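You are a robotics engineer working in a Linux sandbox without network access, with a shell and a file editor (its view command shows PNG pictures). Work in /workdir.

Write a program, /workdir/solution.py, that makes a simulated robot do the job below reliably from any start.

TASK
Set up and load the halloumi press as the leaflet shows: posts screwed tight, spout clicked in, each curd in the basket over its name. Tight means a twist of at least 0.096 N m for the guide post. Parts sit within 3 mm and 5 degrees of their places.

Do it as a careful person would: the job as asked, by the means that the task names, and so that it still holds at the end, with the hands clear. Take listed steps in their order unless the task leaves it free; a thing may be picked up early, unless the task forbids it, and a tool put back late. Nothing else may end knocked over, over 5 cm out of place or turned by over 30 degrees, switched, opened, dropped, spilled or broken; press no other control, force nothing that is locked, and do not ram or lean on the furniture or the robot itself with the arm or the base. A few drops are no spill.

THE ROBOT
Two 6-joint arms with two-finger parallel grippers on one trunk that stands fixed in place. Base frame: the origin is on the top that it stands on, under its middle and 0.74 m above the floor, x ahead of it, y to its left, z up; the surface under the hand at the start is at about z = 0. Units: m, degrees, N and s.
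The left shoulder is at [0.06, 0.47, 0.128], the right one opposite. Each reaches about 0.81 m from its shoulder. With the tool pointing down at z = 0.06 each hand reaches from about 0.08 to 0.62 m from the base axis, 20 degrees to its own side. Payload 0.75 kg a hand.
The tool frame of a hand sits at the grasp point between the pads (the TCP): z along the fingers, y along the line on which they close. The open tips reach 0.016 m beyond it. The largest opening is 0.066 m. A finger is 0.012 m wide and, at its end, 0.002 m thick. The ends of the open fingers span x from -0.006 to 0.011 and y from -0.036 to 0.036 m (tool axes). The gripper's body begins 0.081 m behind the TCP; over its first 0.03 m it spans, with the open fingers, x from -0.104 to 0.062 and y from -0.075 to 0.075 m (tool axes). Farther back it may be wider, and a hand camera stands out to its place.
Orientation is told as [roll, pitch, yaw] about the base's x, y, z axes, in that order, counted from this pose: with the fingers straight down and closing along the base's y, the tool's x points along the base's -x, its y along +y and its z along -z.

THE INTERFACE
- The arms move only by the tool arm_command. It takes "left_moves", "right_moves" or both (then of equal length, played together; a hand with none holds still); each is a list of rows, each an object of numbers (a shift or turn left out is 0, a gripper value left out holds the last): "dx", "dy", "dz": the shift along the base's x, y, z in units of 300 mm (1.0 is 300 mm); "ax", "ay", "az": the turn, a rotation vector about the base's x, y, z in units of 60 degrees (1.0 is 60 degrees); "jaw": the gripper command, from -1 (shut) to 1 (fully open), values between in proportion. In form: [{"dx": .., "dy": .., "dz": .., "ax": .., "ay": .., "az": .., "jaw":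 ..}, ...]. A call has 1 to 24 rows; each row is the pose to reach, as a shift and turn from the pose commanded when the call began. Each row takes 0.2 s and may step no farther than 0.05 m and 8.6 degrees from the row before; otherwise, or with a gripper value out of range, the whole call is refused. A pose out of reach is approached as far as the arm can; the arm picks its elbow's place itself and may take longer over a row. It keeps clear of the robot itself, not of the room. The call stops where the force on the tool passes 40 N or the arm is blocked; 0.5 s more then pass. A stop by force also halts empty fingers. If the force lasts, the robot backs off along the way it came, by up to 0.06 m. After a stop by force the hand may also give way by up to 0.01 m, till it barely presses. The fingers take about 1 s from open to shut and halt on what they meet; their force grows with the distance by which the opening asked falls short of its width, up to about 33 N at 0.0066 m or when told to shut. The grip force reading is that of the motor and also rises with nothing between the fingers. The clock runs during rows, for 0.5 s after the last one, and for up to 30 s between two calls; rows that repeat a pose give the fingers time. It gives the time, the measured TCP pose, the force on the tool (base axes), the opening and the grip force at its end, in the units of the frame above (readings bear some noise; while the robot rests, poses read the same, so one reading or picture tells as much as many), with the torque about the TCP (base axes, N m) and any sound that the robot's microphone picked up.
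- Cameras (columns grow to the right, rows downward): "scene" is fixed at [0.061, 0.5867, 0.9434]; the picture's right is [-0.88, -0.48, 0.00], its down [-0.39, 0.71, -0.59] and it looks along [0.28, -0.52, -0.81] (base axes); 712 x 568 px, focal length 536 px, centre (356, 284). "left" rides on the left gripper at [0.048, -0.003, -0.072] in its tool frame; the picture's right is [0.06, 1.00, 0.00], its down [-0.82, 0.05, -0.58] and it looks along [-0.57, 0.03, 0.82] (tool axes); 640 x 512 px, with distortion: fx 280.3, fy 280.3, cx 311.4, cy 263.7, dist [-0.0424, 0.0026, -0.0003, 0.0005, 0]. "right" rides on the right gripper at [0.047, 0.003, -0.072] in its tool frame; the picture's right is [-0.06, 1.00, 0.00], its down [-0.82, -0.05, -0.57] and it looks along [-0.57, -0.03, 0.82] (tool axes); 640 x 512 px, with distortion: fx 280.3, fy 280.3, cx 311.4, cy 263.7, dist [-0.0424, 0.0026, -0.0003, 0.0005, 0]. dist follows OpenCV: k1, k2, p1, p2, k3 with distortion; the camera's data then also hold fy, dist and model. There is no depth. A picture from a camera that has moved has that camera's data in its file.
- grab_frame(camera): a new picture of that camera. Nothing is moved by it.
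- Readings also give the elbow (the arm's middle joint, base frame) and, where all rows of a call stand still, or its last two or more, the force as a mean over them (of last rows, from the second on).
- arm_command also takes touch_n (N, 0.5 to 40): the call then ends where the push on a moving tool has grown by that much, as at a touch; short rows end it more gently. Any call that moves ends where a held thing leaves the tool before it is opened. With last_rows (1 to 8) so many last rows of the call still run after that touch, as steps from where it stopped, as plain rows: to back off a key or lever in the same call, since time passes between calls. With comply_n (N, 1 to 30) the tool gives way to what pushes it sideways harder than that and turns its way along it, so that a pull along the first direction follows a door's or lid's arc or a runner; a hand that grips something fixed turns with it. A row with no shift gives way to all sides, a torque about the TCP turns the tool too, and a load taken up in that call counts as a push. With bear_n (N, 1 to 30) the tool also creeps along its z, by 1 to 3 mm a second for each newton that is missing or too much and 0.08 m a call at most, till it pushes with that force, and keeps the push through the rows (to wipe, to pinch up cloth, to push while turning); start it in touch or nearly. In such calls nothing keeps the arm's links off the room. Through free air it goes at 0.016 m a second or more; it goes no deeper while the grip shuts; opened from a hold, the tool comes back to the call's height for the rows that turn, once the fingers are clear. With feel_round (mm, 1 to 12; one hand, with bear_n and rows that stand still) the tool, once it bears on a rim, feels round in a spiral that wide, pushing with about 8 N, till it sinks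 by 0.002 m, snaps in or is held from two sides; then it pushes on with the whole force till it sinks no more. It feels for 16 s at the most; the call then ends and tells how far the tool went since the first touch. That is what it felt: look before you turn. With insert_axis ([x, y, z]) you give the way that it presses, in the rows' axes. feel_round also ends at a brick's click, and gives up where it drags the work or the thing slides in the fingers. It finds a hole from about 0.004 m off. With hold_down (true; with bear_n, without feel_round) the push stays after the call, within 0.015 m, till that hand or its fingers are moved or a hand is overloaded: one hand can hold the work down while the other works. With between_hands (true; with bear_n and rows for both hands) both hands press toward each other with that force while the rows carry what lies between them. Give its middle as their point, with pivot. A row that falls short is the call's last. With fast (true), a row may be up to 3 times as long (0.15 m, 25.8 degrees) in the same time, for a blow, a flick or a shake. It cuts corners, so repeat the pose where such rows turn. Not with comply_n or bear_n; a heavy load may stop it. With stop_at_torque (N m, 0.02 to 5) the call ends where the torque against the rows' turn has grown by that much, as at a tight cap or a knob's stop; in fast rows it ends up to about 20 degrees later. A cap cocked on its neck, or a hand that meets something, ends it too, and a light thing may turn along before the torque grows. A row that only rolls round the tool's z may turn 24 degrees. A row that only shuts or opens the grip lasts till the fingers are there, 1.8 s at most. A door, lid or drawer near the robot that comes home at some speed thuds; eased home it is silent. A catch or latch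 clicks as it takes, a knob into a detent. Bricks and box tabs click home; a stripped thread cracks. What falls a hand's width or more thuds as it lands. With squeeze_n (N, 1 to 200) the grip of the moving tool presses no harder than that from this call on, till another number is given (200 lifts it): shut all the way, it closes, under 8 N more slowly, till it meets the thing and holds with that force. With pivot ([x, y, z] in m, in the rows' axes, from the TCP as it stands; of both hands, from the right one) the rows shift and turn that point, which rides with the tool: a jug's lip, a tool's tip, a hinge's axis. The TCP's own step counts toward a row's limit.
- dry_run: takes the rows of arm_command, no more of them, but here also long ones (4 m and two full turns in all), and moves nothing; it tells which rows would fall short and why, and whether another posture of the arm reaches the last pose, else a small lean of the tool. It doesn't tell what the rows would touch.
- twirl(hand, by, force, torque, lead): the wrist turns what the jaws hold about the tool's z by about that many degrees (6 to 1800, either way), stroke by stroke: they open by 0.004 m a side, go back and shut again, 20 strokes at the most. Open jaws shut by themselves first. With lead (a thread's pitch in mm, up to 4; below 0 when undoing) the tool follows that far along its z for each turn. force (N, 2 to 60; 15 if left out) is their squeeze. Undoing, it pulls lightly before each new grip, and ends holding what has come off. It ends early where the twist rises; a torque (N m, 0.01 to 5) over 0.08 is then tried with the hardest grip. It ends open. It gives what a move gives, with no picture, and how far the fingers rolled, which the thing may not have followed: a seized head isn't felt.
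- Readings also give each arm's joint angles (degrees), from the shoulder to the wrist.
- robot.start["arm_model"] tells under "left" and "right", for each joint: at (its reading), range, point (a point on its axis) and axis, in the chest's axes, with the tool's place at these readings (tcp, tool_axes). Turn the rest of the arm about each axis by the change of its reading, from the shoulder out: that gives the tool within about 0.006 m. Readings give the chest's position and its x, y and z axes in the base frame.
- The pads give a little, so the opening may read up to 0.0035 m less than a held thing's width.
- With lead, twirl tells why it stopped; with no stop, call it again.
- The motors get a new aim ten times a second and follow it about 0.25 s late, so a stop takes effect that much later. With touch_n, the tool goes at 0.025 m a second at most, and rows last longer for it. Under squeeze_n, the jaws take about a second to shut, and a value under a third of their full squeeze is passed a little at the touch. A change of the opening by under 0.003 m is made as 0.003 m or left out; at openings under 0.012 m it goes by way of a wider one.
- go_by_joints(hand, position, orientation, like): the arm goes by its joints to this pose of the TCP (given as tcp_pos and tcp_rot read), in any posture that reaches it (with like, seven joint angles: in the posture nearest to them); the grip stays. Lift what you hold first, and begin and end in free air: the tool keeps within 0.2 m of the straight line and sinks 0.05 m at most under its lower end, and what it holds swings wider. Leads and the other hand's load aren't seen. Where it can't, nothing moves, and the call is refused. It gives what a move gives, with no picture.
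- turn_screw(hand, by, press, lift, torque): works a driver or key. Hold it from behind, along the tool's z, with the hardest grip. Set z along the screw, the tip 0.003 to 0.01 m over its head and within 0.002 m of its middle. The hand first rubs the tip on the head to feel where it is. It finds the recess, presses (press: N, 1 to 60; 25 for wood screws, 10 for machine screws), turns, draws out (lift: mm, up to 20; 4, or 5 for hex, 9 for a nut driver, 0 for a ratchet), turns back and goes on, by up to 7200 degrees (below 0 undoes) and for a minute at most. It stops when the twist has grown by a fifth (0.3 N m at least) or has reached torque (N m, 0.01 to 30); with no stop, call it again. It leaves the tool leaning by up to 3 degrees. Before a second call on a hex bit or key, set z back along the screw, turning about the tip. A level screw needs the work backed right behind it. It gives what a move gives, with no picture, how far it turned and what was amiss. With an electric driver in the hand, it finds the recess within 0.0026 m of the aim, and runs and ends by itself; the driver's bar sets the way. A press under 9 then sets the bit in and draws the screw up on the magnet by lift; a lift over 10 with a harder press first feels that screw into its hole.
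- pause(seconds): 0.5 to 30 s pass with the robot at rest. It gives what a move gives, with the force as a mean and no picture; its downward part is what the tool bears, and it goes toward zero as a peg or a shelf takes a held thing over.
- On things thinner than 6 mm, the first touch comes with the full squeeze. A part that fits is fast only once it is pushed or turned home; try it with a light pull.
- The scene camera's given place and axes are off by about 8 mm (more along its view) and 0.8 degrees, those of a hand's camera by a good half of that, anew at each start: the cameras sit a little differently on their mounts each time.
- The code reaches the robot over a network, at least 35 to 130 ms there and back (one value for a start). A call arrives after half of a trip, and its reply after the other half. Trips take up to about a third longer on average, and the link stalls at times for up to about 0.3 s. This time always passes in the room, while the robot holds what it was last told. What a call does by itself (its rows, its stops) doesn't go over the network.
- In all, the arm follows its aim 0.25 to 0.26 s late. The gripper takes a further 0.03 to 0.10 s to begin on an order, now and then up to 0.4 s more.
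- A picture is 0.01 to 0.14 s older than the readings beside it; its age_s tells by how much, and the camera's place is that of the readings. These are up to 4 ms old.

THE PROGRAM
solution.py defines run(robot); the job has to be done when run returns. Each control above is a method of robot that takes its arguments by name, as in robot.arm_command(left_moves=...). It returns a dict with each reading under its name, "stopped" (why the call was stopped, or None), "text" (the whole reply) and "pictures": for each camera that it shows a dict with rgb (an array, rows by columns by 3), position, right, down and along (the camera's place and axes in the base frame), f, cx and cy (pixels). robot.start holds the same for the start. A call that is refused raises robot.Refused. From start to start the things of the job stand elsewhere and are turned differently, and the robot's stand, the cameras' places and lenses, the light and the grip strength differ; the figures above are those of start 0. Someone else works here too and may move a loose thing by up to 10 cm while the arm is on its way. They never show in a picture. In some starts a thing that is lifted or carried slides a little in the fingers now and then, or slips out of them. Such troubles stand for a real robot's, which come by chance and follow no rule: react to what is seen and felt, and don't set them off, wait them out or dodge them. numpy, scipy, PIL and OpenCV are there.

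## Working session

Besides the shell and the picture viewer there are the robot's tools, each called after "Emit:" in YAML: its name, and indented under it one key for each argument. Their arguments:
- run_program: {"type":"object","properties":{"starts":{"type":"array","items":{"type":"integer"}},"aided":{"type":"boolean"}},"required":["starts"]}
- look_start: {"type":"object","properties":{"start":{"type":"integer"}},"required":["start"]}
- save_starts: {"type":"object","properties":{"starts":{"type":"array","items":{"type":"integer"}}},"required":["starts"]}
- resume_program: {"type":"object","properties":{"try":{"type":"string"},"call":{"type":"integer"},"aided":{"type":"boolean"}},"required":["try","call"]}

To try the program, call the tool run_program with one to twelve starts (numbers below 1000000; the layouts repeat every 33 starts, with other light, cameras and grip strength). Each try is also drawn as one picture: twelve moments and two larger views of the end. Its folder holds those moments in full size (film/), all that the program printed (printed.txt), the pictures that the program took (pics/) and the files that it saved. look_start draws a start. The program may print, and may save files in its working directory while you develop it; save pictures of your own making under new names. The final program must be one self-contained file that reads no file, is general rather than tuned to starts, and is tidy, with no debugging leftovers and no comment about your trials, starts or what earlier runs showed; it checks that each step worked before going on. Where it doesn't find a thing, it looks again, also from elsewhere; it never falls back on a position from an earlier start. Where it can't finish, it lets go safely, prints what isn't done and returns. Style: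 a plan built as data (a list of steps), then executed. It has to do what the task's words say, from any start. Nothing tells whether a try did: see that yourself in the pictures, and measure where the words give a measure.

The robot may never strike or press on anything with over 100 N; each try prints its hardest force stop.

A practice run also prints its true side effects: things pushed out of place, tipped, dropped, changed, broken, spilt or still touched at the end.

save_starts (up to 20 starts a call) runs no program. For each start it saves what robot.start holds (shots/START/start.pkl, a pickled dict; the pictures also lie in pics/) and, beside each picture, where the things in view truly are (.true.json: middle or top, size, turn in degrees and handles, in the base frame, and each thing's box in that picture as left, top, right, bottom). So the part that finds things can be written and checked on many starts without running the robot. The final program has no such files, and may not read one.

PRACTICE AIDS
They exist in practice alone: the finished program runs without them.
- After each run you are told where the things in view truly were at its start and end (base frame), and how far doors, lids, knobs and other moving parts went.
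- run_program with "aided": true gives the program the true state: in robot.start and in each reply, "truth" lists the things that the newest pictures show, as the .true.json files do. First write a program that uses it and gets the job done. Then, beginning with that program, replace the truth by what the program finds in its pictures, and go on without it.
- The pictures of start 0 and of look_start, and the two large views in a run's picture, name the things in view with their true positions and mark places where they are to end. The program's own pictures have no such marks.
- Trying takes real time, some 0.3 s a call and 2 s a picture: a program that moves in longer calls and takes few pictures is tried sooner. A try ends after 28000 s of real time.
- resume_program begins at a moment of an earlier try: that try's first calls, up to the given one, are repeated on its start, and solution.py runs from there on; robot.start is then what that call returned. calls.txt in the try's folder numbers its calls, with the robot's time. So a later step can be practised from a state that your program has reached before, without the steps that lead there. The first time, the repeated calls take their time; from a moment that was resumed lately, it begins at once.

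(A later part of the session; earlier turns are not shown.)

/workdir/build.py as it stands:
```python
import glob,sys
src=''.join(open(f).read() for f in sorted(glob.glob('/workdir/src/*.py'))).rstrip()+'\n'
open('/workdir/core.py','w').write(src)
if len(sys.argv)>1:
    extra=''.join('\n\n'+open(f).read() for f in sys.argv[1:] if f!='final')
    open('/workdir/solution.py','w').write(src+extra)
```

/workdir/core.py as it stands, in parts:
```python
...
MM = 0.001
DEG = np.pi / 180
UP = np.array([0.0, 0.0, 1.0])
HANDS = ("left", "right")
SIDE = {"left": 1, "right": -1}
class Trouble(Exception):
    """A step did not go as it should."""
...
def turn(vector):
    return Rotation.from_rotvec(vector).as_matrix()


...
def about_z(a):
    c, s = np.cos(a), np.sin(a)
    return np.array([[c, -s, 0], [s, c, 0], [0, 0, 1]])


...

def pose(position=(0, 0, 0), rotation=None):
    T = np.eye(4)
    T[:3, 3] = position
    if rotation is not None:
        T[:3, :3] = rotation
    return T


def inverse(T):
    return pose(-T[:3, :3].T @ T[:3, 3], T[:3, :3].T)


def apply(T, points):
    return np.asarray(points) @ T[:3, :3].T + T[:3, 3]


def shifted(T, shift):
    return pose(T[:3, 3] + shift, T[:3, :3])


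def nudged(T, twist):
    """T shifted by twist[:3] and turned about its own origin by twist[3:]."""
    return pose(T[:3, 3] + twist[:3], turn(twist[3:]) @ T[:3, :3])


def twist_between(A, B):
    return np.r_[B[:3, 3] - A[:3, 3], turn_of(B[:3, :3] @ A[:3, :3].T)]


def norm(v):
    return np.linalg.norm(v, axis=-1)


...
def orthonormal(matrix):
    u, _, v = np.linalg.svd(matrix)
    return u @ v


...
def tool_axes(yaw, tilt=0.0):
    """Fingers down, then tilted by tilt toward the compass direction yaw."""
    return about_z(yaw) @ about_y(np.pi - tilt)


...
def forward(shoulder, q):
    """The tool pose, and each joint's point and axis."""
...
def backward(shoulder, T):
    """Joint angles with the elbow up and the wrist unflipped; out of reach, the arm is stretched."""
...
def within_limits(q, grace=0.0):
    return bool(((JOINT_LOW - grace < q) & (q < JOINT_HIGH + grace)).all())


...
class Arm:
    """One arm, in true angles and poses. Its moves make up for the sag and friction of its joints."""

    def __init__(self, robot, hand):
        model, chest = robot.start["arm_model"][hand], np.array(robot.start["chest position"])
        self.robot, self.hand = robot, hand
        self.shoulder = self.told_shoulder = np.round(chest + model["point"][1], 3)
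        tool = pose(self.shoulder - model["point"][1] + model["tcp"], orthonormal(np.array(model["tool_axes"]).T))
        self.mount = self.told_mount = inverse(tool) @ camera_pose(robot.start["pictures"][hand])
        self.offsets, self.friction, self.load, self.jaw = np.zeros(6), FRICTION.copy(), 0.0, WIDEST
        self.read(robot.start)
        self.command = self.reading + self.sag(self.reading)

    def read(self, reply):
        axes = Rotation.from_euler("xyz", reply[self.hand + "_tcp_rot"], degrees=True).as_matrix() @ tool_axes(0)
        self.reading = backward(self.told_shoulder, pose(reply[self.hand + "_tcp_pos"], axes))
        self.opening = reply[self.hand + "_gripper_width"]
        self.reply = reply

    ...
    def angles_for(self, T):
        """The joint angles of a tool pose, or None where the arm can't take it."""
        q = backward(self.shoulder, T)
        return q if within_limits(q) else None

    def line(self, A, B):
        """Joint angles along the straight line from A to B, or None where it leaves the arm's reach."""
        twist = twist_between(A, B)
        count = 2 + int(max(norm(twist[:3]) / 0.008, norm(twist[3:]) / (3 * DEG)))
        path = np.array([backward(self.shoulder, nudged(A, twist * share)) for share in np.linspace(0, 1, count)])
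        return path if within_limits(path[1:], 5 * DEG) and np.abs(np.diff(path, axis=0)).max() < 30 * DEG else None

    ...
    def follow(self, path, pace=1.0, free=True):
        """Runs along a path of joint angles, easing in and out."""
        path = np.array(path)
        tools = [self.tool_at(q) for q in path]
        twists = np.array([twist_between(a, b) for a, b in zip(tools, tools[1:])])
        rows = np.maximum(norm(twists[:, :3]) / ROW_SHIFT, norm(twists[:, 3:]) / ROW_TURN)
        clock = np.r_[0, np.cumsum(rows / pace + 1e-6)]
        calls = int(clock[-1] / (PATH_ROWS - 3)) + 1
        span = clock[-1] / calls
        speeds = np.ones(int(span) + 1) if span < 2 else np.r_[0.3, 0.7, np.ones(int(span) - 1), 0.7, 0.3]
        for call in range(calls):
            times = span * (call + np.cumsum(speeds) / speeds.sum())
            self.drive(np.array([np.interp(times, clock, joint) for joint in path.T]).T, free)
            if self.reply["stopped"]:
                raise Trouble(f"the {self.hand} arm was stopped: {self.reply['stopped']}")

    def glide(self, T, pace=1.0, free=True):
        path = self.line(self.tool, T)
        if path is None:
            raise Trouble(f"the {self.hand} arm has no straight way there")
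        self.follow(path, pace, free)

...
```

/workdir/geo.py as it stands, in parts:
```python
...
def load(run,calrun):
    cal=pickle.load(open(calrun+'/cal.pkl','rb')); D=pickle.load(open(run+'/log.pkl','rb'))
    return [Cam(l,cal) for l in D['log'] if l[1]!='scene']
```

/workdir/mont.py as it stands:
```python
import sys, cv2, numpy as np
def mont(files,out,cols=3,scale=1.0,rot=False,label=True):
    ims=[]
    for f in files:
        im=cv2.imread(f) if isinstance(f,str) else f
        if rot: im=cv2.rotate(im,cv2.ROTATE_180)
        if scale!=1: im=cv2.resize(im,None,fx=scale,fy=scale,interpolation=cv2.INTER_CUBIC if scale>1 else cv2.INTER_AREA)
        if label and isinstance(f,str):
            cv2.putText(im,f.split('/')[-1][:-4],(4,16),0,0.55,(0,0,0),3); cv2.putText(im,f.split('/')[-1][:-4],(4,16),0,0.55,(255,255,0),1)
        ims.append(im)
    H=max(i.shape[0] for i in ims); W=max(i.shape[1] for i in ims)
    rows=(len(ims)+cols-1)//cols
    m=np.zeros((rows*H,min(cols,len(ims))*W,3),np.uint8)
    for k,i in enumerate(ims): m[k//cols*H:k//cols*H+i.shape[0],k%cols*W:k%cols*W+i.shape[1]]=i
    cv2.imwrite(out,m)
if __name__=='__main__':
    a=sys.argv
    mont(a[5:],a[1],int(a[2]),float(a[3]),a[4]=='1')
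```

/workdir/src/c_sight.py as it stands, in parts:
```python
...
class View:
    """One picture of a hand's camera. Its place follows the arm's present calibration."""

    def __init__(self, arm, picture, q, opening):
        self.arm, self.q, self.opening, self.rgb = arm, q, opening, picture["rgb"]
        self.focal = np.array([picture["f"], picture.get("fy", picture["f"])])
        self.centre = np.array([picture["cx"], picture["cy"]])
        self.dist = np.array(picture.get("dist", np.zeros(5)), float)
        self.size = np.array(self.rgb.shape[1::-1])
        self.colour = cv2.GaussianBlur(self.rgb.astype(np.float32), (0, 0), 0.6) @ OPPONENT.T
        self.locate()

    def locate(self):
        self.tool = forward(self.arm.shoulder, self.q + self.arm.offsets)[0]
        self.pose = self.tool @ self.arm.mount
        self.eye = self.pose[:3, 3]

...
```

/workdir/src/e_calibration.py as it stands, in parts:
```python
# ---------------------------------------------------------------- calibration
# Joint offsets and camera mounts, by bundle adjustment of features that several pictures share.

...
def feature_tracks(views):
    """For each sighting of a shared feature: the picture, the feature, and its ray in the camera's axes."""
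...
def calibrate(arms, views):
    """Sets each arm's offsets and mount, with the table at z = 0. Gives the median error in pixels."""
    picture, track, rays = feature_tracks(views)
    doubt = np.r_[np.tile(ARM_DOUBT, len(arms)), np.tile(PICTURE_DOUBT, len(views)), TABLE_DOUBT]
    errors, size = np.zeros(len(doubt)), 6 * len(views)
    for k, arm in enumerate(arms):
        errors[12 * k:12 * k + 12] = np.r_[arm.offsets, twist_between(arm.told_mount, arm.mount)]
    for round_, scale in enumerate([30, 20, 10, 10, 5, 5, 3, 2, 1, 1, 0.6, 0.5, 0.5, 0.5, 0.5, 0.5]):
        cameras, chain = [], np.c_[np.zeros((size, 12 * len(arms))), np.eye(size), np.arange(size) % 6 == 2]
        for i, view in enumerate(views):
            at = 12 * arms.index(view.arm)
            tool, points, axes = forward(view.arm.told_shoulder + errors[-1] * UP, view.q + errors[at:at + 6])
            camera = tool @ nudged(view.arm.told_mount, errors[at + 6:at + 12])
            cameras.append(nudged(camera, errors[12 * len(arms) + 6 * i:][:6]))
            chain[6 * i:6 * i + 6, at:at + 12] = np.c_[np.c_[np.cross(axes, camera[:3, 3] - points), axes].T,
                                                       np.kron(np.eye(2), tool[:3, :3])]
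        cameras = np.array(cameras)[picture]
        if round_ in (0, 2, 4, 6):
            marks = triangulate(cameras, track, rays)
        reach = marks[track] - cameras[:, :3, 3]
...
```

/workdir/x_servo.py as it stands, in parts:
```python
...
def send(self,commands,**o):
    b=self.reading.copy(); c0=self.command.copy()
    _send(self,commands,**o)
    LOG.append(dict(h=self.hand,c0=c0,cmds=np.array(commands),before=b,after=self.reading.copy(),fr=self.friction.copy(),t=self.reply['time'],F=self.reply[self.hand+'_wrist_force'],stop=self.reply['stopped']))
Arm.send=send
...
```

```bash
cd /workdir
cat > src/d_arm.py <<'EOF'
# ----------------------------------------------------------------------- arms

WEIGHTS = 9.81 * np.array([0, 0, 0.86, 0, 0.51, 0.65])
COMPLIANCE = np.array([0, 0.17, 0.15, 0.6, 0.4, 0]) * DEG
FRICTION = np.array([0.27, 0.2, 0.25, 0.03, 0.08, 0.05]) * DEG
FRICTION_PER_SAG = 0.3
WAKE_UP = np.array([0, 0, 0, 0, 0, 0.9]) * DEG
WIDEST = 0.066
ROW_SHIFT, ROW_TURN = 0.03, 6 * DEG
PATH_ROWS = 19


def camera_pose(picture):
    return pose(picture["position"], orthonormal(np.c_[picture["right"], picture["down"], picture["along"]]))


class Arm:
    """One arm, in true angles and poses. Its moves make up for the sag and friction of its joints."""

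    def __init__(self, robot, hand):
        model, chest = robot.start["arm_model"][hand], np.array(robot.start["chest position"])
        self.robot, self.hand = robot, hand
        self.shoulder = self.told_shoulder = np.round(chest + model["point"][1], 3)
        self.offsets, self.load, self.jaw, self.mounts_seen = np.zeros(6), 0.0, WIDEST, []
        self.read(robot.start)
        self.mount = self.told_mount = inverse(self.tool) @ camera_pose(robot.start["pictures"][hand])
        self.command = self.reading + self.sag(self.reading)

    def read(self, reply):
        axes = Rotation.from_euler("xyz", reply[self.hand + "_tcp_rot"], degrees=True).as_matrix() @ tool_axes(0)
        self.reading = backward(self.told_shoulder, pose(reply[self.hand + "_tcp_pos"], axes))
        self.opening = reply[self.hand + "_gripper_width"]
        self.reply = reply

    @property
    def q(self):
        return self.reading + self.offsets

    @property
    def tool(self):
        return self.tool_at(self.q)

    def tool_at(self, q):
        return forward(self.shoulder, q)[0]

    def angles_for(self, T):
        """The joint angles of a tool pose, or None where the arm can't take it."""
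        q = backward(self.shoulder, T)
        return q if within_limits(q) else None

    def line(self, A, B):
        """Joint angles along the straight line from A to B, or None where it leaves the arm's reach."""
        twist = twist_between(A, B)
        count = 2 + int(max(norm(twist[:3]) / 0.008, norm(twist[3:]) / (3 * DEG)))
        path = np.array([backward(self.shoulder, nudged(A, twist * share)) for share in np.linspace(0, 1, count)])
        return path if within_limits(path[1:], 5 * DEG) and np.abs(np.diff(path, axis=0)).max() < 30 * DEG else None

    def sag(self, q):
        """By how much the command has to lead the joints so that they bear the arm and its load."""
        T, points, axes = forward(self.shoulder, q)
        levers = np.cross(axes[:, None], np.vstack([points, T[:3, 3]]) - points[:, None])[..., 2]
        return COMPLIANCE * (np.triu(levers) @ np.r_[WEIGHTS, self.load])

    def send(self, commands, **options):
        start, rows = forward(self.shoulder, self.command)[0], []
        for command in commands:
            twist = twist_between(start, forward(self.shoulder, command)[0]) / np.repeat([0.3, 60 * DEG], 3)
            rows.append(dict(zip(("dx", "dy", "dz", "ax", "ay", "az"), twist.tolist()), jaw=2 * self.jaw / WIDEST - 1))
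        self.read(self.robot.arm_command(**{self.hand + "_moves": rows}, **options))
        self.command = self.reading + self.sag(self.reading) if self.reply["stopped"] else commands[-1]

    def drive(self, targets, free=True):
        """One call through the targets. After a move through free air, the miss corrects the next command."""
        targets, way, commands = targets - self.offsets, np.zeros(6), []
        for q, step in zip(targets, np.diff([self.reading, *targets], axis=0)):
            way, sag = np.where(np.abs(step) > 0.01 * DEG, np.sign(step), way), self.sag(q)
            commands.append(q + sag + way * (FRICTION + FRICTION_PER_SAG * np.abs(sag)))
        rest = targets[-1] + sag
        self.send([*commands, commands[-1] + WAKE_UP, commands[-1] - WAKE_UP, rest + WAKE_UP, rest])
        if self.reply["stopped"]:
            raise Trouble(f"the {self.hand} arm was stopped: {self.reply['stopped']}")
        if free:
            self.command = self.command - 0.4 * np.abs(way) * (targets[-1] - self.reading)

    def follow(self, path, pace=1.0, free=True):
        """Runs along a path of joint angles, easing in and out."""
        path = np.array(path)
        tools = [self.tool_at(q) for q in path]
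        twists = np.array([twist_between(a, b) for a, b in zip(tools, tools[1:])])
        rows = np.maximum(norm(twists[:, :3]) / ROW_SHIFT, norm(twists[:, 3:]) / ROW_TURN)
        clock = np.r_[0, np.cumsum(rows / pace + 1e-6)]
        calls = int(clock[-1] / (PATH_ROWS - 3)) + 1
        span = clock[-1] / calls
        speeds = np.ones(int(span) + 1) if span < 2 else np.r_[0.3, 0.7, np.ones(int(span) - 1), 0.6, 0.25, 0.08]
        for call in range(calls):
            times = span * (call + np.cumsum(speeds) / speeds.sum())
            self.drive(np.array([np.interp(times, clock, joint) for joint in path.T]).T, free)

    def glide(self, T, pace=1.0, free=True):
        path = self.line(self.tool, T)
        if path is None:
            raise Trouble(f"the {self.hand} arm has no straight way there")
        self.follow(path, pace, free)

    def miss(self, T, tip):
        """The twist that would take the tool to T, with its shift measured at the tip, a point of the tool."""
        return twist_between(self.tool @ pose(tip), T @ pose(tip))

    def inch(self, T, tip=(0, 0, 0), free=True):
        """A step of a few millimetres. The wrist stands in for the sticky waist and elbow where it can."""
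        tool, points, axes = forward(self.shoulder, self.q)
        weights = np.repeat([1, 0.02], 3)
        slopes, miss = np.c_[np.cross(axes, apply(tool, tip) - points), axes], self.miss(T, tip)
        for moving in ([1, 3, 4, 5], [0, 1, 3, 4, 5], [1, 2, 3, 4, 5], [0, 1, 2, 3, 4, 5]):
            step = np.zeros(6)
            step[moving] = np.linalg.lstsq((slopes[moving] * weights).T, miss * weights, rcond=1e-3)[0]
            if norm((miss - step @ slopes)[3:]) < 0.9 * DEG:
                break
        self.drive(self.q + step * [[0.6], [1]], free)

    def settle(self, T, tip=(0, 0, 0), within=0.8 * MM):
        """Corrects the pose in free air till the tip is off by no more than that, or twice as much in height."""
        for _ in range(7):
            miss = self.miss(T, tip)
            if norm(miss[:3] * [1, 1, 0.5]) < within and norm(miss[3:]) < 1.2 * DEG:
                return
            self.inch(T, tip)

    def grip(self, opening, squeeze=200):
        self.jaw = float(np.clip(opening, 0, WIDEST))
        self.send([self.command] * 3, squeeze_n=squeeze)

    def look(self):
        picture = self.robot.grab_frame(camera=self.hand)["pictures"][self.hand]
        told_tool = forward(self.told_shoulder, self.reading)[0]
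        self.mounts_seen.append(inverse(told_tool) @ camera_pose(picture))
        view = View(self, picture, camera_pose(picture))
        self.reading = view.reading
        return view


EOF
python3 - <<'EOF'
s=open('/workdir/src/c_sight.py').read()
s=s.replace('''    def __init__(self, arm, picture, q, opening):
        self.arm, self.q, self.opening, self.rgb = arm, q, opening, picture["rgb"]
''','''    def __init__(self, arm, picture, told_pose):
        self.arm, self.told_pose, self.opening, self.rgb = arm, told_pose, arm.opening, picture["rgb"]
''')
s=s.replace('''        self.tool = forward(self.arm.shoulder, self.q + self.arm.offsets)[0]
''','''        self.reading = backward(self.arm.told_shoulder, self.told_pose @ inverse(self.arm.told_mount))
        self.tool = self.arm.tool_at(self.reading + self.arm.offsets)
''')
open('/workdir/src/c_sight.py','w').write(s)
s=open('/workdir/src/e_calibration.py').read()
s=s.replace('view.q + errors','view.reading + errors')
s=s.replace('''    picture, track, rays = feature_tracks(views)
    doubt''','''    for arm in arms:
        seen = [twist_between(arm.told_mount, mount) for mount in arm.mounts_seen]
        arm.told_mount = nudged(arm.told_mount, np.median(seen, 0))
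    for view in views:
        view.locate()
    picture, track, rays = feature_tracks(views)
    doubt''')
open('/workdir/src/e_calibration.py','w').write(s)
s=open('/workdir/src/d_arm.py').read()
s=s.replace('''        view = View(self, picture, camera_pose(picture))
        self.reading = view.reading
        return view
''','''        return View(self, picture, camera_pose(picture))
''')
open('/workdir/src/d_arm.py','w').write(s)
EOF
cat > x_survey.py <<'EOF'
import pickle
LOG=[]
_send=Arm.send
def send(self,commands,**o):
    b=self.reading.copy(); c0=self.command.copy()
    _send(self,commands,**o)
    LOG.append(dict(h=self.hand,c0=c0,cmds=np.array(commands),before=b,after=self.reading.copy(),load=self.load,t=self.reply['time'],F=self.reply[self.hand+'_wrist_force'],stop=self.reply['stopped']))
Arm.send=send
SURVEY = [(-15, 0.27, 0.30, -5, 0, 25), (-15, 0.42, 0.31, 15, -20, -20), (-10, 0.52, 0.32, 32, 0, 0),
          (17, 0.52, 0.32, 30, 15, 20), (17, 0.40, 0.28, 5, 0, -60), (17, 0.27, 0.33, 5, 22, 0),
          (45, 0.26, 0.28, -8, 0, -25), (49, 0.42, 0.31, 15, -22, 15), (45, 0.52, 0.32, 32, 0, -15),
          (72, 0.52, 0.30, 25, 15, 0), (75, 0.42, 0.29, 0, 0, 60), (80, 0.28, 0.31, 0, -18, 0)]
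def stance(arm, inward, radius, height, tilt, sway, roll):
    side=SIDE[arm.hand]; a=-side*inward*DEG
    return backward(arm.shoulder, pose(arm.shoulder*[1,1,0]+[radius*np.cos(a),radius*np.sin(a),height], about_z(a)@turn([side*sway*DEG,0,0])@tool_axes(0,tilt*DEG)@about_z(side*roll*DEG)))
def dump(arms,views,name):
    import copy
    A={h:copy.copy(a) for h,a in arms.items()}
    for a in A.values(): a.robot=None; a.reply=None
    V=[]
    for v in views:
        w=copy.copy(v); w.arm=A[v.arm.hand]; w.colour=None; w.rgb=cv2.imencode('.png',v.rgb)[1]; V.append({**w.__dict__,'arm':v.arm.hand})
    pickle.dump(dict(arms={h:a.__dict__ for h,a in A.items()},views=V),open(name,'wb'))
def run(robot):
    np.set_printoptions(precision=2,suppress=True,linewidth=170)
    arms={h:Arm(robot,h) for h in HANDS}; views=[]
    def go(a,q): a.follow(np.linspace(a.q,q,20))
    for a in arms.values(): go(a,stance(a,-15,.25,.3,0,0,0))
    for a in arms.values():
        for s in SURVEY:
            q=stance(a,*s); assert within_limits(q),(s,np.degrees(q))
            go(a,q); views.append(a.look())
        go(a,stance(a,-15,.25,.3,0,0,0))
    print('cal',calibrate(list(arms.values()),views))
    dump(arms,views,'survey.pkl')
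    for a in arms.values():
        print(np.degrees(a.offsets),a.shoulder)
        for s in [(45,.45,.2,10,0,0),(50,.62,.2,35,0,0),(30,.3,.15,0,0,0),(0,.66,.15,40,0,0)][:TESTS]:
            q=stance(a,*s); T=a.tool_at(q); go(a,stance(a,s[0],min(s[1],.55),.28,*s[3:])); go(a,q)
            e=lambda T: (twist_between(T,a.tool)*np.repeat([1e3,1/DEG],3))
            print(s,np.degrees(q),'\n  arr',e(T))
            for k in range(4): a.inch(T); print('  fix',e(T))
            for dz in (3,6,9):
                U=shifted(T,-UP*dz*MM); a.inch(U); print('  inch',dz,e(U))
            U=shifted(T,-UP*30*MM); a.glide(U,0.15); print('  glide',e(U))
            go(a,stance(a,s[0],min(s[1],.55),.28,*s[3:]))
        go(a,stance(a,-15,.25,.3,0,0,0))
    pickle.dump(dict(log=LOG),open('log.pkl','wb'))
    print('\n'*40)
TESTS=4
EOF
python3 build.py x_survey.py
```

```text
(no output)
```

Emit:
run_program:
  starts: [1,2]

```text
start 1: the program ran to its end; ended at 340 s after 145 calls; force stops 0; side effects: none; picture: runs/013_start1/film.png
truly, at the start (base frame, m): draining board middle [0.437, 0.057, 0.048], turned -87.0 degrees; whey cup middle [0.283, -0.1, 0.023], turned -99.0 degrees; rush basket middle [0.342, 0.306, 0.018], turned -139.0 degrees; plain curd middle [0.278, -0.189, 0.028], turned 23.0 degrees; curd follower middle [0.273, 0.394, 0.015], turned 154.0 degrees; rush basket middle [0.556, 0.487, 0.018], turned 112.0 degrees; mint curd middle [0.109, -0.135, 0.022], turned -20.0 degrees; curd follower middle [0.191, 0.302, 0.015], turned 118.0 degrees; rush basket middle [0.459, 0.32, 0.018], turned 70.0 degrees; plain curd middle [0.551, -0.199, 0.028], turned -87.0 degrees; curd follower middle [0.247, 0.496, 0.015], turned 71.0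 degrees; rush basket middle [0.54, 0.295, 0.018], turned -90.0 degrees; chilli curd middle [0.713, -0.363, 0.022], turned -91.0 degrees; curd follower middle [0.663, 0.345, 0.015], turned 114.0 degrees; press beam middle [0.196, 0.036, 0.028], turned -93.0 degrees; press weight middle [0.274, -0.437, 0.015], turned 158.0 degrees
truly, at the end (base frame, m): draining board middle [0.437, 0.057, 0.048], turned -87.0 degrees; whey cup middle [0.283, -0.1, 0.023], turned -99.0 degrees; rush basket middle [0.342, 0.306, 0.018], turned -139.0 degrees; plain curd middle [0.278, -0.189, 0.028], turned 23.0 degrees; curd follower middle [0.273, 0.394, 0.015], turned 154.0 degrees; rush basket middle [0.556, 0.487, 0.018], turned 112.0 degrees; mint curd middle [0.109, -0.135, 0.022], turned -20.0 degrees; curd follower middle [0.191, 0.302, 0.015], turned 118.0 degrees; rush basket middle [0.459, 0.32, 0.018], turned 70.0 degrees; plain curd middle [0.551, -0.199, 0.028], turned -87.0 degrees; curd follower middle [0.247, 0.496, 0.015], turned 71.0 degrees; rush basket middle [0.54, 0.295, 0.018], turned -90.0 degrees; chilli curd middle [0.713, -0.363, 0.022], turned -91.0 degrees; curd follower middle [0.663, 0.345, 0.015], turned 114.0 degrees; press beam middle [0.196, 0.036, 0.028], turned -93.0 degrees; press weight middle [0.274, -0.437, 0.015], turned 158.0 degrees
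0.1   0.37 -0.61  0.2   0.07 -0.01]
(0, 0.66, 0.15, 40, 0, 0) [ 0.   38.25 56.05  0.   45.7   0.  ] 
  arr [ 0.26  0.03  2.88  0.01 -0.26 -0.04]
  fix [ 0.26 -0.28 -0.39  0.08  0.14 -0.28]
  fix [ 0.47 -0.16 -0.11 -0.07 -0.06 -0.  ]
  fix [ 0.56  0.76  0.07 -0.07 -0.15  0.3 ]
  fix [-0.94 -0.52 -0.79 -0.08  0.44 -0.12]
  inch 3 [-0.44  0.03  0.39 -0.07  0.35  0.2 ]
  inch 6 [-0.14  0.83 -1.9   0.08  0.85  0.22]
  inch 9 [-0.2  -0.24 -2.39  0.01  0.14 -0.19]
  glide [-0.53  0.04  0.58  0.1  -0.16 -0.01]
[-0.07 -0.48  0.38  0.84 -0.84  2.57] [ 0.06 -0.47  0.13]
(45, 0.45, 0.2, 10, 0, 0) [45.   10.98 81.54 -0.   77.48 -0.  ] 
  arr [-0.54 -0.85  0.6  -0.04 -0.01 -0.05]
  fix [ 0.37  1.25  0.04  0.39 -0.14  0.08]
  fix [ 0.76  0.45  0.52  0.12 -0.29  0.23]
  fix [ 0.26 -0.65 -0.31 -0.25 -0.09 -0.08]
  fix [-0.84 -0.24 -0.3  -0.19  0.26 -0.03]
  inch 3 [ 0.06 -0.24  1.59 -0.33  0.12 -0.06]
  inch 6 [ 0.48  0.35 -0.28 -0.04 -0.02  0.23]
  inch 9 [-0.62 -0.34  0.39 -0.42  0.47 -0.25]
  glide [ 0.65  0.74  0.24  0.1  -0.01 -0.12]
(50, 0.62, 0.2, 35, 0, 0) [50.   31.02 56.98  0.   57.    0.  ] 
  arr [-1.87 -1.06  1.76  0.04  0.02  0.12]
  fix [ 0.43 -0.28  1.57  0.35 -0.4  -0.2 ]
  fix [-0.66 -0.57 -0.24  0.2  -0.09 -0.29]
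  fix [ 0.94  0.12 -0.32  0.15 -0.68  0.16]
  fix [ 0.05  0.81 -0.21  0.53 -0.33  0.  ]
  inch 3 [-0.94 -1.04 -1.75 -0.36  0.32 -0.09]
  inch 6 [-0.13  0.64  0.48 -0.04  0.08  0.2 ]
  inch 9 [ 0.18 -0.63  0.05 -0.54  0.25 -0.1 ]
  glide [ 0.11  0.19 -1.32  0.01  0.15 -0.11]
(30, 0.3, 0.15, 0, 0, 0) [ 30.    -9.05 115.04   0.    74.01  -0.  ] 
  arr [-0.33 -0.65  1.75  0.1  -0.02 -0.16]
  fix [-0.82  0.25  0.16  0.1   0.33  0.14]
  fix [-0.52  0.15  0.16  0.15  0.25 -0.06]
  fix [ 0.58  0.25 -0.03  0.18  0.03 -0.16]
  fix [ 0.67 -0.25  0.06 -0.04  0.01 -0.06]
  inch 3 [-0.62 -0.54  0.24 -0.36  0.87  0.04]
  inch 6 [-0.41 -0.06 -0.53  0.01  0.28  0.02]
  inch 9 [ 0.8   0.14  1.18 -0.02  0.14 -0.08]
  glide [-1.44 -0.5  -0.09 -0.04  0.13 -0.04]
(0, 0.66, 0.15, 40, 0, 0) [ 0.   38.25 56.05  0.   45.7   0.  ] 
  arr [-1.22 -1.06  0.8  -0.34  0.04  0.  ]
  fix [ 0.57  0.49  1.05  0.39 -0.41 -0.13]
  fix [-1.21 -0.38 -0.59 -0.12  0.16  0.09]
  fix [ 0.76  0.59  0.75  0.08 -0.53  0.11]
  fix [-0.32 -0.19 -0.07  0.06 -0.13  0.01]
  inch 3 [ 0.08 -0.2   1.13 -0.1  -0.14  0.08]
  inch 6 [ 0.81 -0.4  -0.17 -0.04  0.16 -0.05]
  inch 9 [-0.16  0.11  0.12  0.16  0.68 -0.06]
  glide [ 0.26  0.13  0.26 -0.04 -0.04  0.28]

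start 2: the program ran to its end; ended at 339 s after 145 calls; force stops 0; side effects: none; picture: runs/013_start2/film.png
truly, at the start (base frame, m): draining board middle [0.412, 0.011, 0.048], turned -85.0 degrees; whey cup middle [0.096, 0.039, 0.023], turned -111.0 degrees; rush basket middle [0.418, 0.259, 0.018], turned -3.0 degrees; plain curd middle [0.479, -0.259, 0.028], turned 42.0 degrees; curd follower middle [0.063, 0.262, 0.015], turned -50.0 degrees; rush basket middle [0.214, 0.263, 0.018], turned -60.0 degrees; mint curd middle [0.379, -0.5, 0.022], turned -74.0 degrees; curd follower middle [0.325, 0.335, 0.015], turned -8.0 degrees; rush basket middle [0.284, 0.418, 0.018], turned -57.0 degrees; plain curd middle [0.623, -0.315, 0.022], turned -39.0 degrees; curd follower middle [0.533, 0.438, 0.015], turned -85.0 degrees; rush basket middle [0.737, 0.246, 0.018], turned -34.0 degrees; chilli curd middle [0.308, -0.293, 0.025], turned -120.0 degrees; curd follower middle [0.64, 0.267, 0.015], turned -33.0 degrees; press beam middle [0.225, -0.004, 0.028], turned -89.0 degrees; press weight middle [0.5, -0.405, 0.015], turned 101.0 degrees
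truly, at the end (base frame, m): draining board middle [0.412, 0.011, 0.048], turned -85.0 degrees; whey cup middle [0.096, 0.039, 0.023], turned -111.0 degrees; rush basket middle [0.418, 0.259, 0.018], turned -3.0 degrees; plain curd middle [0.479, -0.259, 0.028], turned 42.0 degrees; curd follower middle [0.063, 0.262, 0.015], turned -50.0 degrees; rush basket middle [0.214, 0.263, 0.018], turned -60.0 degrees; mint curd middle [0.379, -0.5, 0.022], turned -74.0 degrees; curd follower middle [0.325, 0.335, 0.015], turned -8.0 degrees; rush basket middle [0.284, 0.418, 0.018], turned -57.0 degrees; curd follower middle [0.533, 0.438, 0.015], turned -85.0 degrees; chilli curd middle [0.308, -0.293, 0.025], turned -120.0 degrees; curd follower middle [0.64, 0.267, 0.015], turned -33.0 degrees; press beam middle [0.225, -0.004, 0.028], turned -89.0 degrees; press weight middle [0.5, -0.405, 0.015], turned 101.0 degrees; press weight middle [0.256, -0.37, 0.015], turned -170.0 degrees; whey spout middle [0.497, 0.278, 0.008], turned -59.0 degrees
0.69  0.38 -0.63 -0.03  0.05 -0.01]
(0, 0.66, 0.15, 40, 0, 0) [ 0.   38.25 56.08  0.   45.67  0.  ] 
  arr [ 1.1   0.29  2.43 -0.1  -0.28 -0.03]
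  fix [-1.64  0.44 -1.14 -0.    0.72  0.02]
  fix [ 0.79 -0.22  0.24 -0.17  0.02  0.01]
  fix [-0.22  1.18  0.13  0.29  0.21 -0.01]
  fix [ 0.8  -0.11  0.34 -0.1  -0.08 -0.13]
  inch 3 [ 0.26  0.08 -0.35  0.15  0.51 -0.14]
  inch 6 [-1.35 -0.37  0.49 -0.15  1.12 -0.11]
  inch 9 [-0.42 -0.03 -2.55 -0.09  0.12 -0.09]
  glide [ 0.46  0.46 -0.08 -0.01 -0.08  0.04]
[ 0.39  0.21 -0.07 -0.81  0.02 -1.58] [ 0.06 -0.47  0.13]
(45, 0.45, 0.2, 10, 0, 0) [45.   10.98 81.57 -0.   77.44 -0.  ] 
  arr [ 0.69  0.35  0.08  0.04 -0.19 -0.04]
  fix [ 0.89 -0.35  0.09 -0.17 -0.25 -0.08]
  fix [ 0.19  0.25  0.18 -0.03 -0.11  0.16]
  fix [ 0.09 -0.15  0.18 -0.1  -0.04 -0.04]
  fix [-0.6  -0.86 -0.72 -0.3   0.18 -0.25]
  inch 3 [-0.71  0.14  2.07 -0.09  0.24  0.09]
  inch 6 [-0.62 -1.26 -1.61 -0.37  0.11 -0.05]
  inch 9 [-1.04  0.24  0.67 -0.09  0.24  0.01]
  glide [ 0.69 -1.56  0.58 -0.23 -0.03 -0.09]
(50, 0.62, 0.2, 35, 0, 0) [50.   31.02 57.02  0.   56.96 -0.  ] 
  arr [-0.21  0.97  1.31  0.15 -0.25  0.01]
  fix [-0.3   0.16 -0.38 -0.18 -0.17  0.09]
  fix [-0.1  -0.34 -0.17 -0.18 -0.17 -0.21]
  fix [-0.39 -0.44 -0.47 -0.21  0.08 -0.5 ]
  fix [ 0.11 -0.54 -0.17 -0.42 -0.28 -0.08]
  inch 3 [ 0.69  0.36  0.12 -0.31 -0.16 -0.16]
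  inch 6 [-0.1  -0.55  1.73 -0.73  0.11 -0.23]
  inch 9 [-0.26  0.37 -3.78 -0.29  0.15 -0.27]
  glide [ 0.21  0.81 -0.8   0.19 -0.06 -0.1 ]
(30, 0.3, 0.15, 0, 0, 0) [ 30.    -9.04 115.07   0.    73.97  -0.  ] 
  arr [-0.69  1.2   0.49  0.04 -0.04  0.39]
  fix [-0.08 -0.1  -0.69 -0.36  0.08  0.19]
  fix [-0.38 -0.1  -0.5  -0.32  0.22 -0.01]
  fix [ 0.02 -0.5  -0.19 -0.31 -0.01 -0.41]
  fix [ 0.62  0.31  0.4  -0.08 -0.22 -0.01]
  inch 3 [ 0.12 -0.1   0.7  -0.55  0.43 -0.21]
  inch 6 [ 1.7   0.72  1.   -0.21 -0.19 -0.29]
  inch 9 [ 0.89  0.02  0.7  -0.16 -0.27 -0.18]
  glide [ 0.69 -0.15  0.27  0.25 -0.15 -0.02]
(0, 0.66, 0.15, 40, 0, 0) [ 0.   38.25 56.08  0.   45.67  0.  ] 
  arr [ 1.24  1.99  2.65  0.08 -0.29  0.37]
  fix [-0.15 -0.23 -0.31 -0.36  0.33 -0.02]
  fix [ 0.15 -0.22 -0.51 -0.13  0.22 -0.33]
  fix [-0.15 -0.33 -0.51 -0.2   0.32 -0.3 ]
  fix [-0.26  0.17 -0.32 -0.2   0.32  0.  ]
  inch 3 [-1.06  0.26  0.48 -0.03  0.61 -0.27]
  inch 6 [ 0.73  0.1   0.88 -0.21  0.22 -0.18]
  inch 9 [-0.98  0.17  0.09 -0.33  1.03 -0.02]
  glide [-0.54 -2.13 -4.13 -0.19  0.32 -0.12]
```

```bash
cd /workdir && head -3 runs/013_start1/printed.txt runs/013_start2/printed.txt && python3 mont.py v/m.png 6 0.5 1 $(ls runs/013_start1/pics/*_left.png runs/013_start1/pics/*_right.png | grep -v 000_)
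```

```text
==> runs/013_start1/printed.txt <==
cal 0.17866365029483014
[ 0.78 -0.32  0.13 -1.7   0.72  1.45] [0.06 0.47 0.13]
(45, 0.45, 0.2, 10, 0, 0) [-45.    10.98  81.54   0.    77.48   0.  ] 

==> runs/013_start2/printed.txt <==
cal 0.1780727894261916
[ 0.49  0.23 -0.19 -1.12  0.9  -0.16] [0.06 0.47 0.13]
(45, 0.45, 0.2, 10, 0, 0) [-45.    10.98  81.57   0.    77.44   0.  ] 
```

View /workdir/v/m.png

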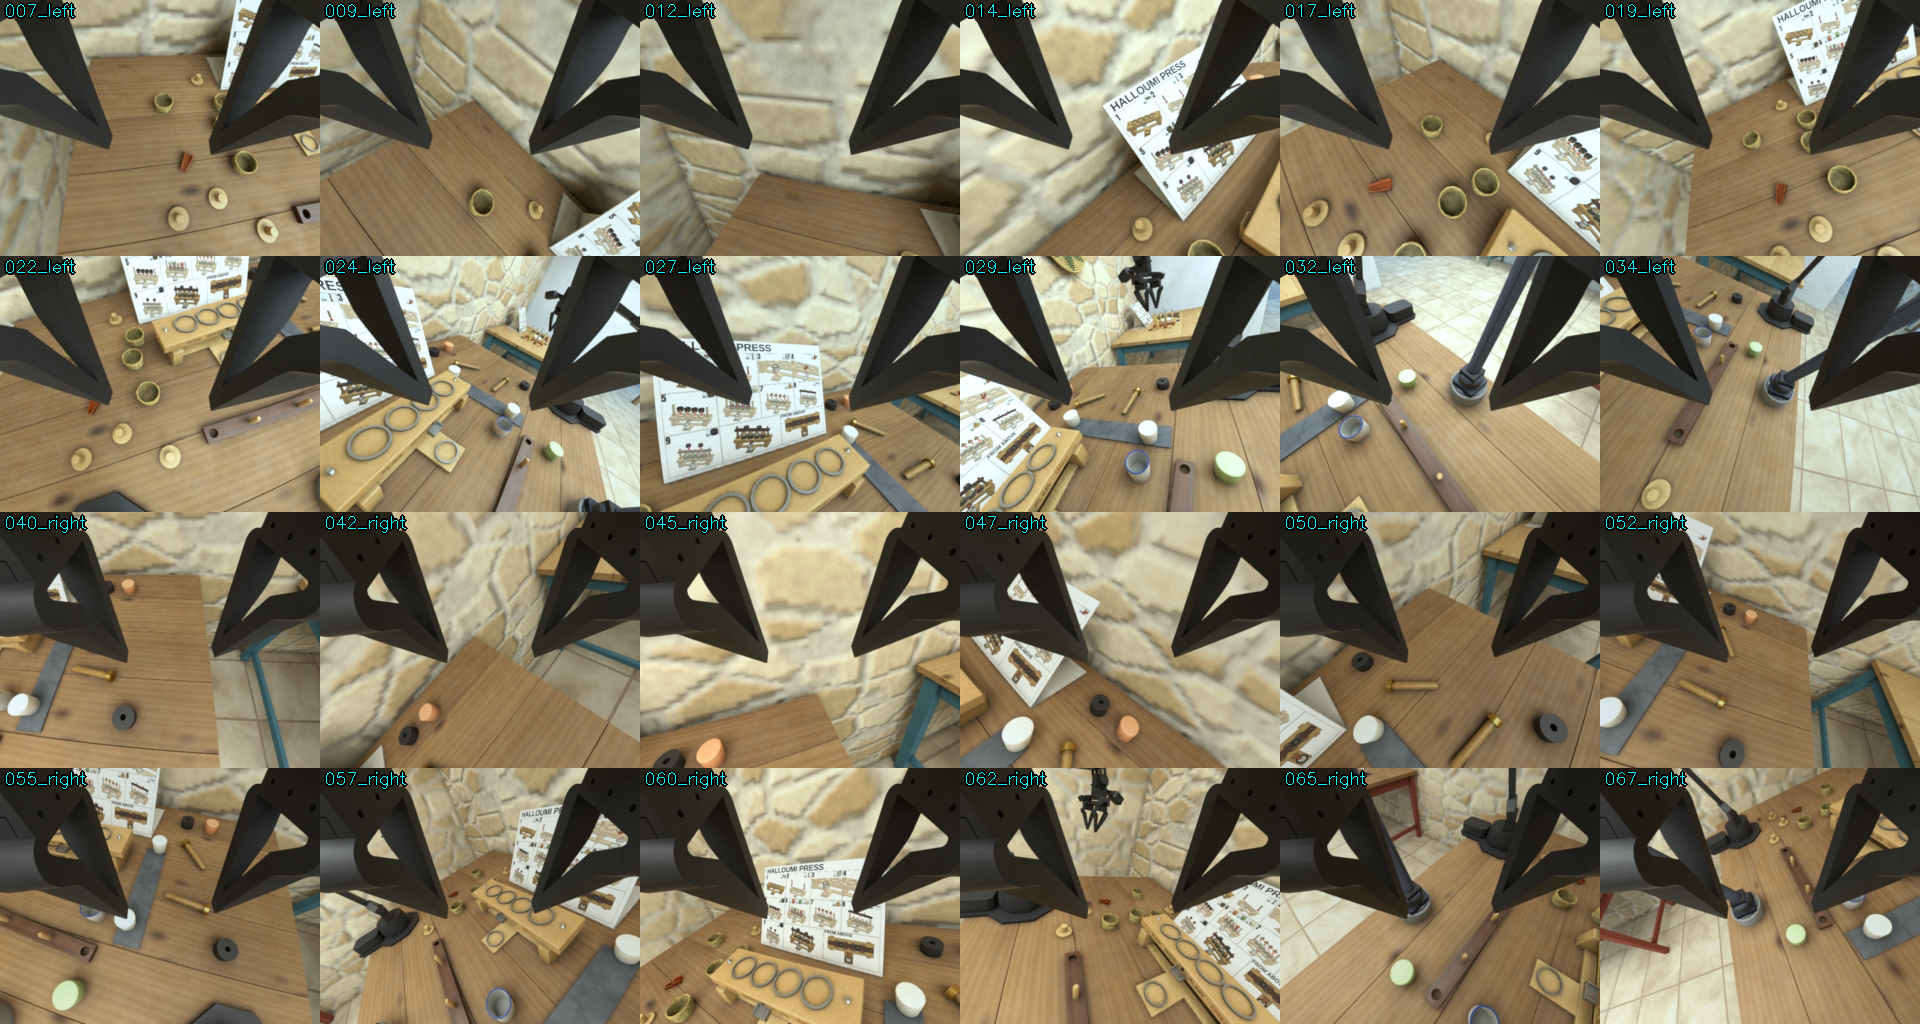

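```bash
cd /workdir && python3 - <<'EOF'
import re
s=open('x_survey.py').read()
a=s.index('SURVEY = ['); b=s.index('def stance')
s=s[:a]+'''SURVEY = [(-15, 0.26, 0.28, -8, 0, 25), (-15, 0.40, 0.26, 8, -20, -20), (0, 0.47, 0.24, 10, 0, 0),
          (20, 0.46, 0.25, 8, 18, 25), (17, 0.37, 0.27, 0, 0, -60), (17, 0.24, 0.32, 0, 22, 0),
          (45, 0.25, 0.28, -12, 0, -25), (49, 0.38, 0.29, 12, -22, 15), (45, 0.52, 0.28, 24, 0, -15),
          (70, 0.47, 0.26, 10, 15, 0), (75, 0.38, 0.25, -5, 0, 60), (85, 0.27, 0.29, -5, -18, 0)]
'''+s[b:]
s=s.replace('TESTS=4','TESTS=0').replace("    print('\\n'*40)\n","")
s=s.replace("        print(np.degrees(a.offsets),a.shoulder)\n","")
open('x_survey.py','w').write(s)
EOF
python3 build.py x_survey.py; python3 - <<'EOF'
import sys; sys.path.insert(0,'/workdir')
from solution import *
import types
np.set_printoptions(precision=1,suppress=True)
a=types.SimpleNamespace(hand='left',shoulder=np.array([.06,.47,.128]))
for s in SURVEY: q=stance(a,*s); print(np.degrees(q),within_limits(q))
EOF
```

```text
[ 15.  -12.9  94.5  -0.  106.4  25. ] True
[ 25.3   3.8  82.  -21.   89.6 -11.8] True
[ 0.  15.5 67.7  0.  86.8  0. ] True
[-28.   15.8  67.   18.8  91.4  19.6] True
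[-17.    2.7  78.8  -0.   98.6 -60. ] True
[-34.3 -18.6  94.4  22.3 109.7 -10.7] True
[-45.  -12.3  94.3  -0.  110.  -25. ] True
[-36.8  -2.   84.1 -23.7  90.   23.2] True
[-45.   17.3  60.    0.   78.7 -15. ] True
[-76.7  16.6  63.5  15.9  91.3  -3.8] True
[-75.    7.7  76.3   0.  101.   60. ] True
[-72.9 -11.7  93.  -17.2 106.9   9. ] True
```

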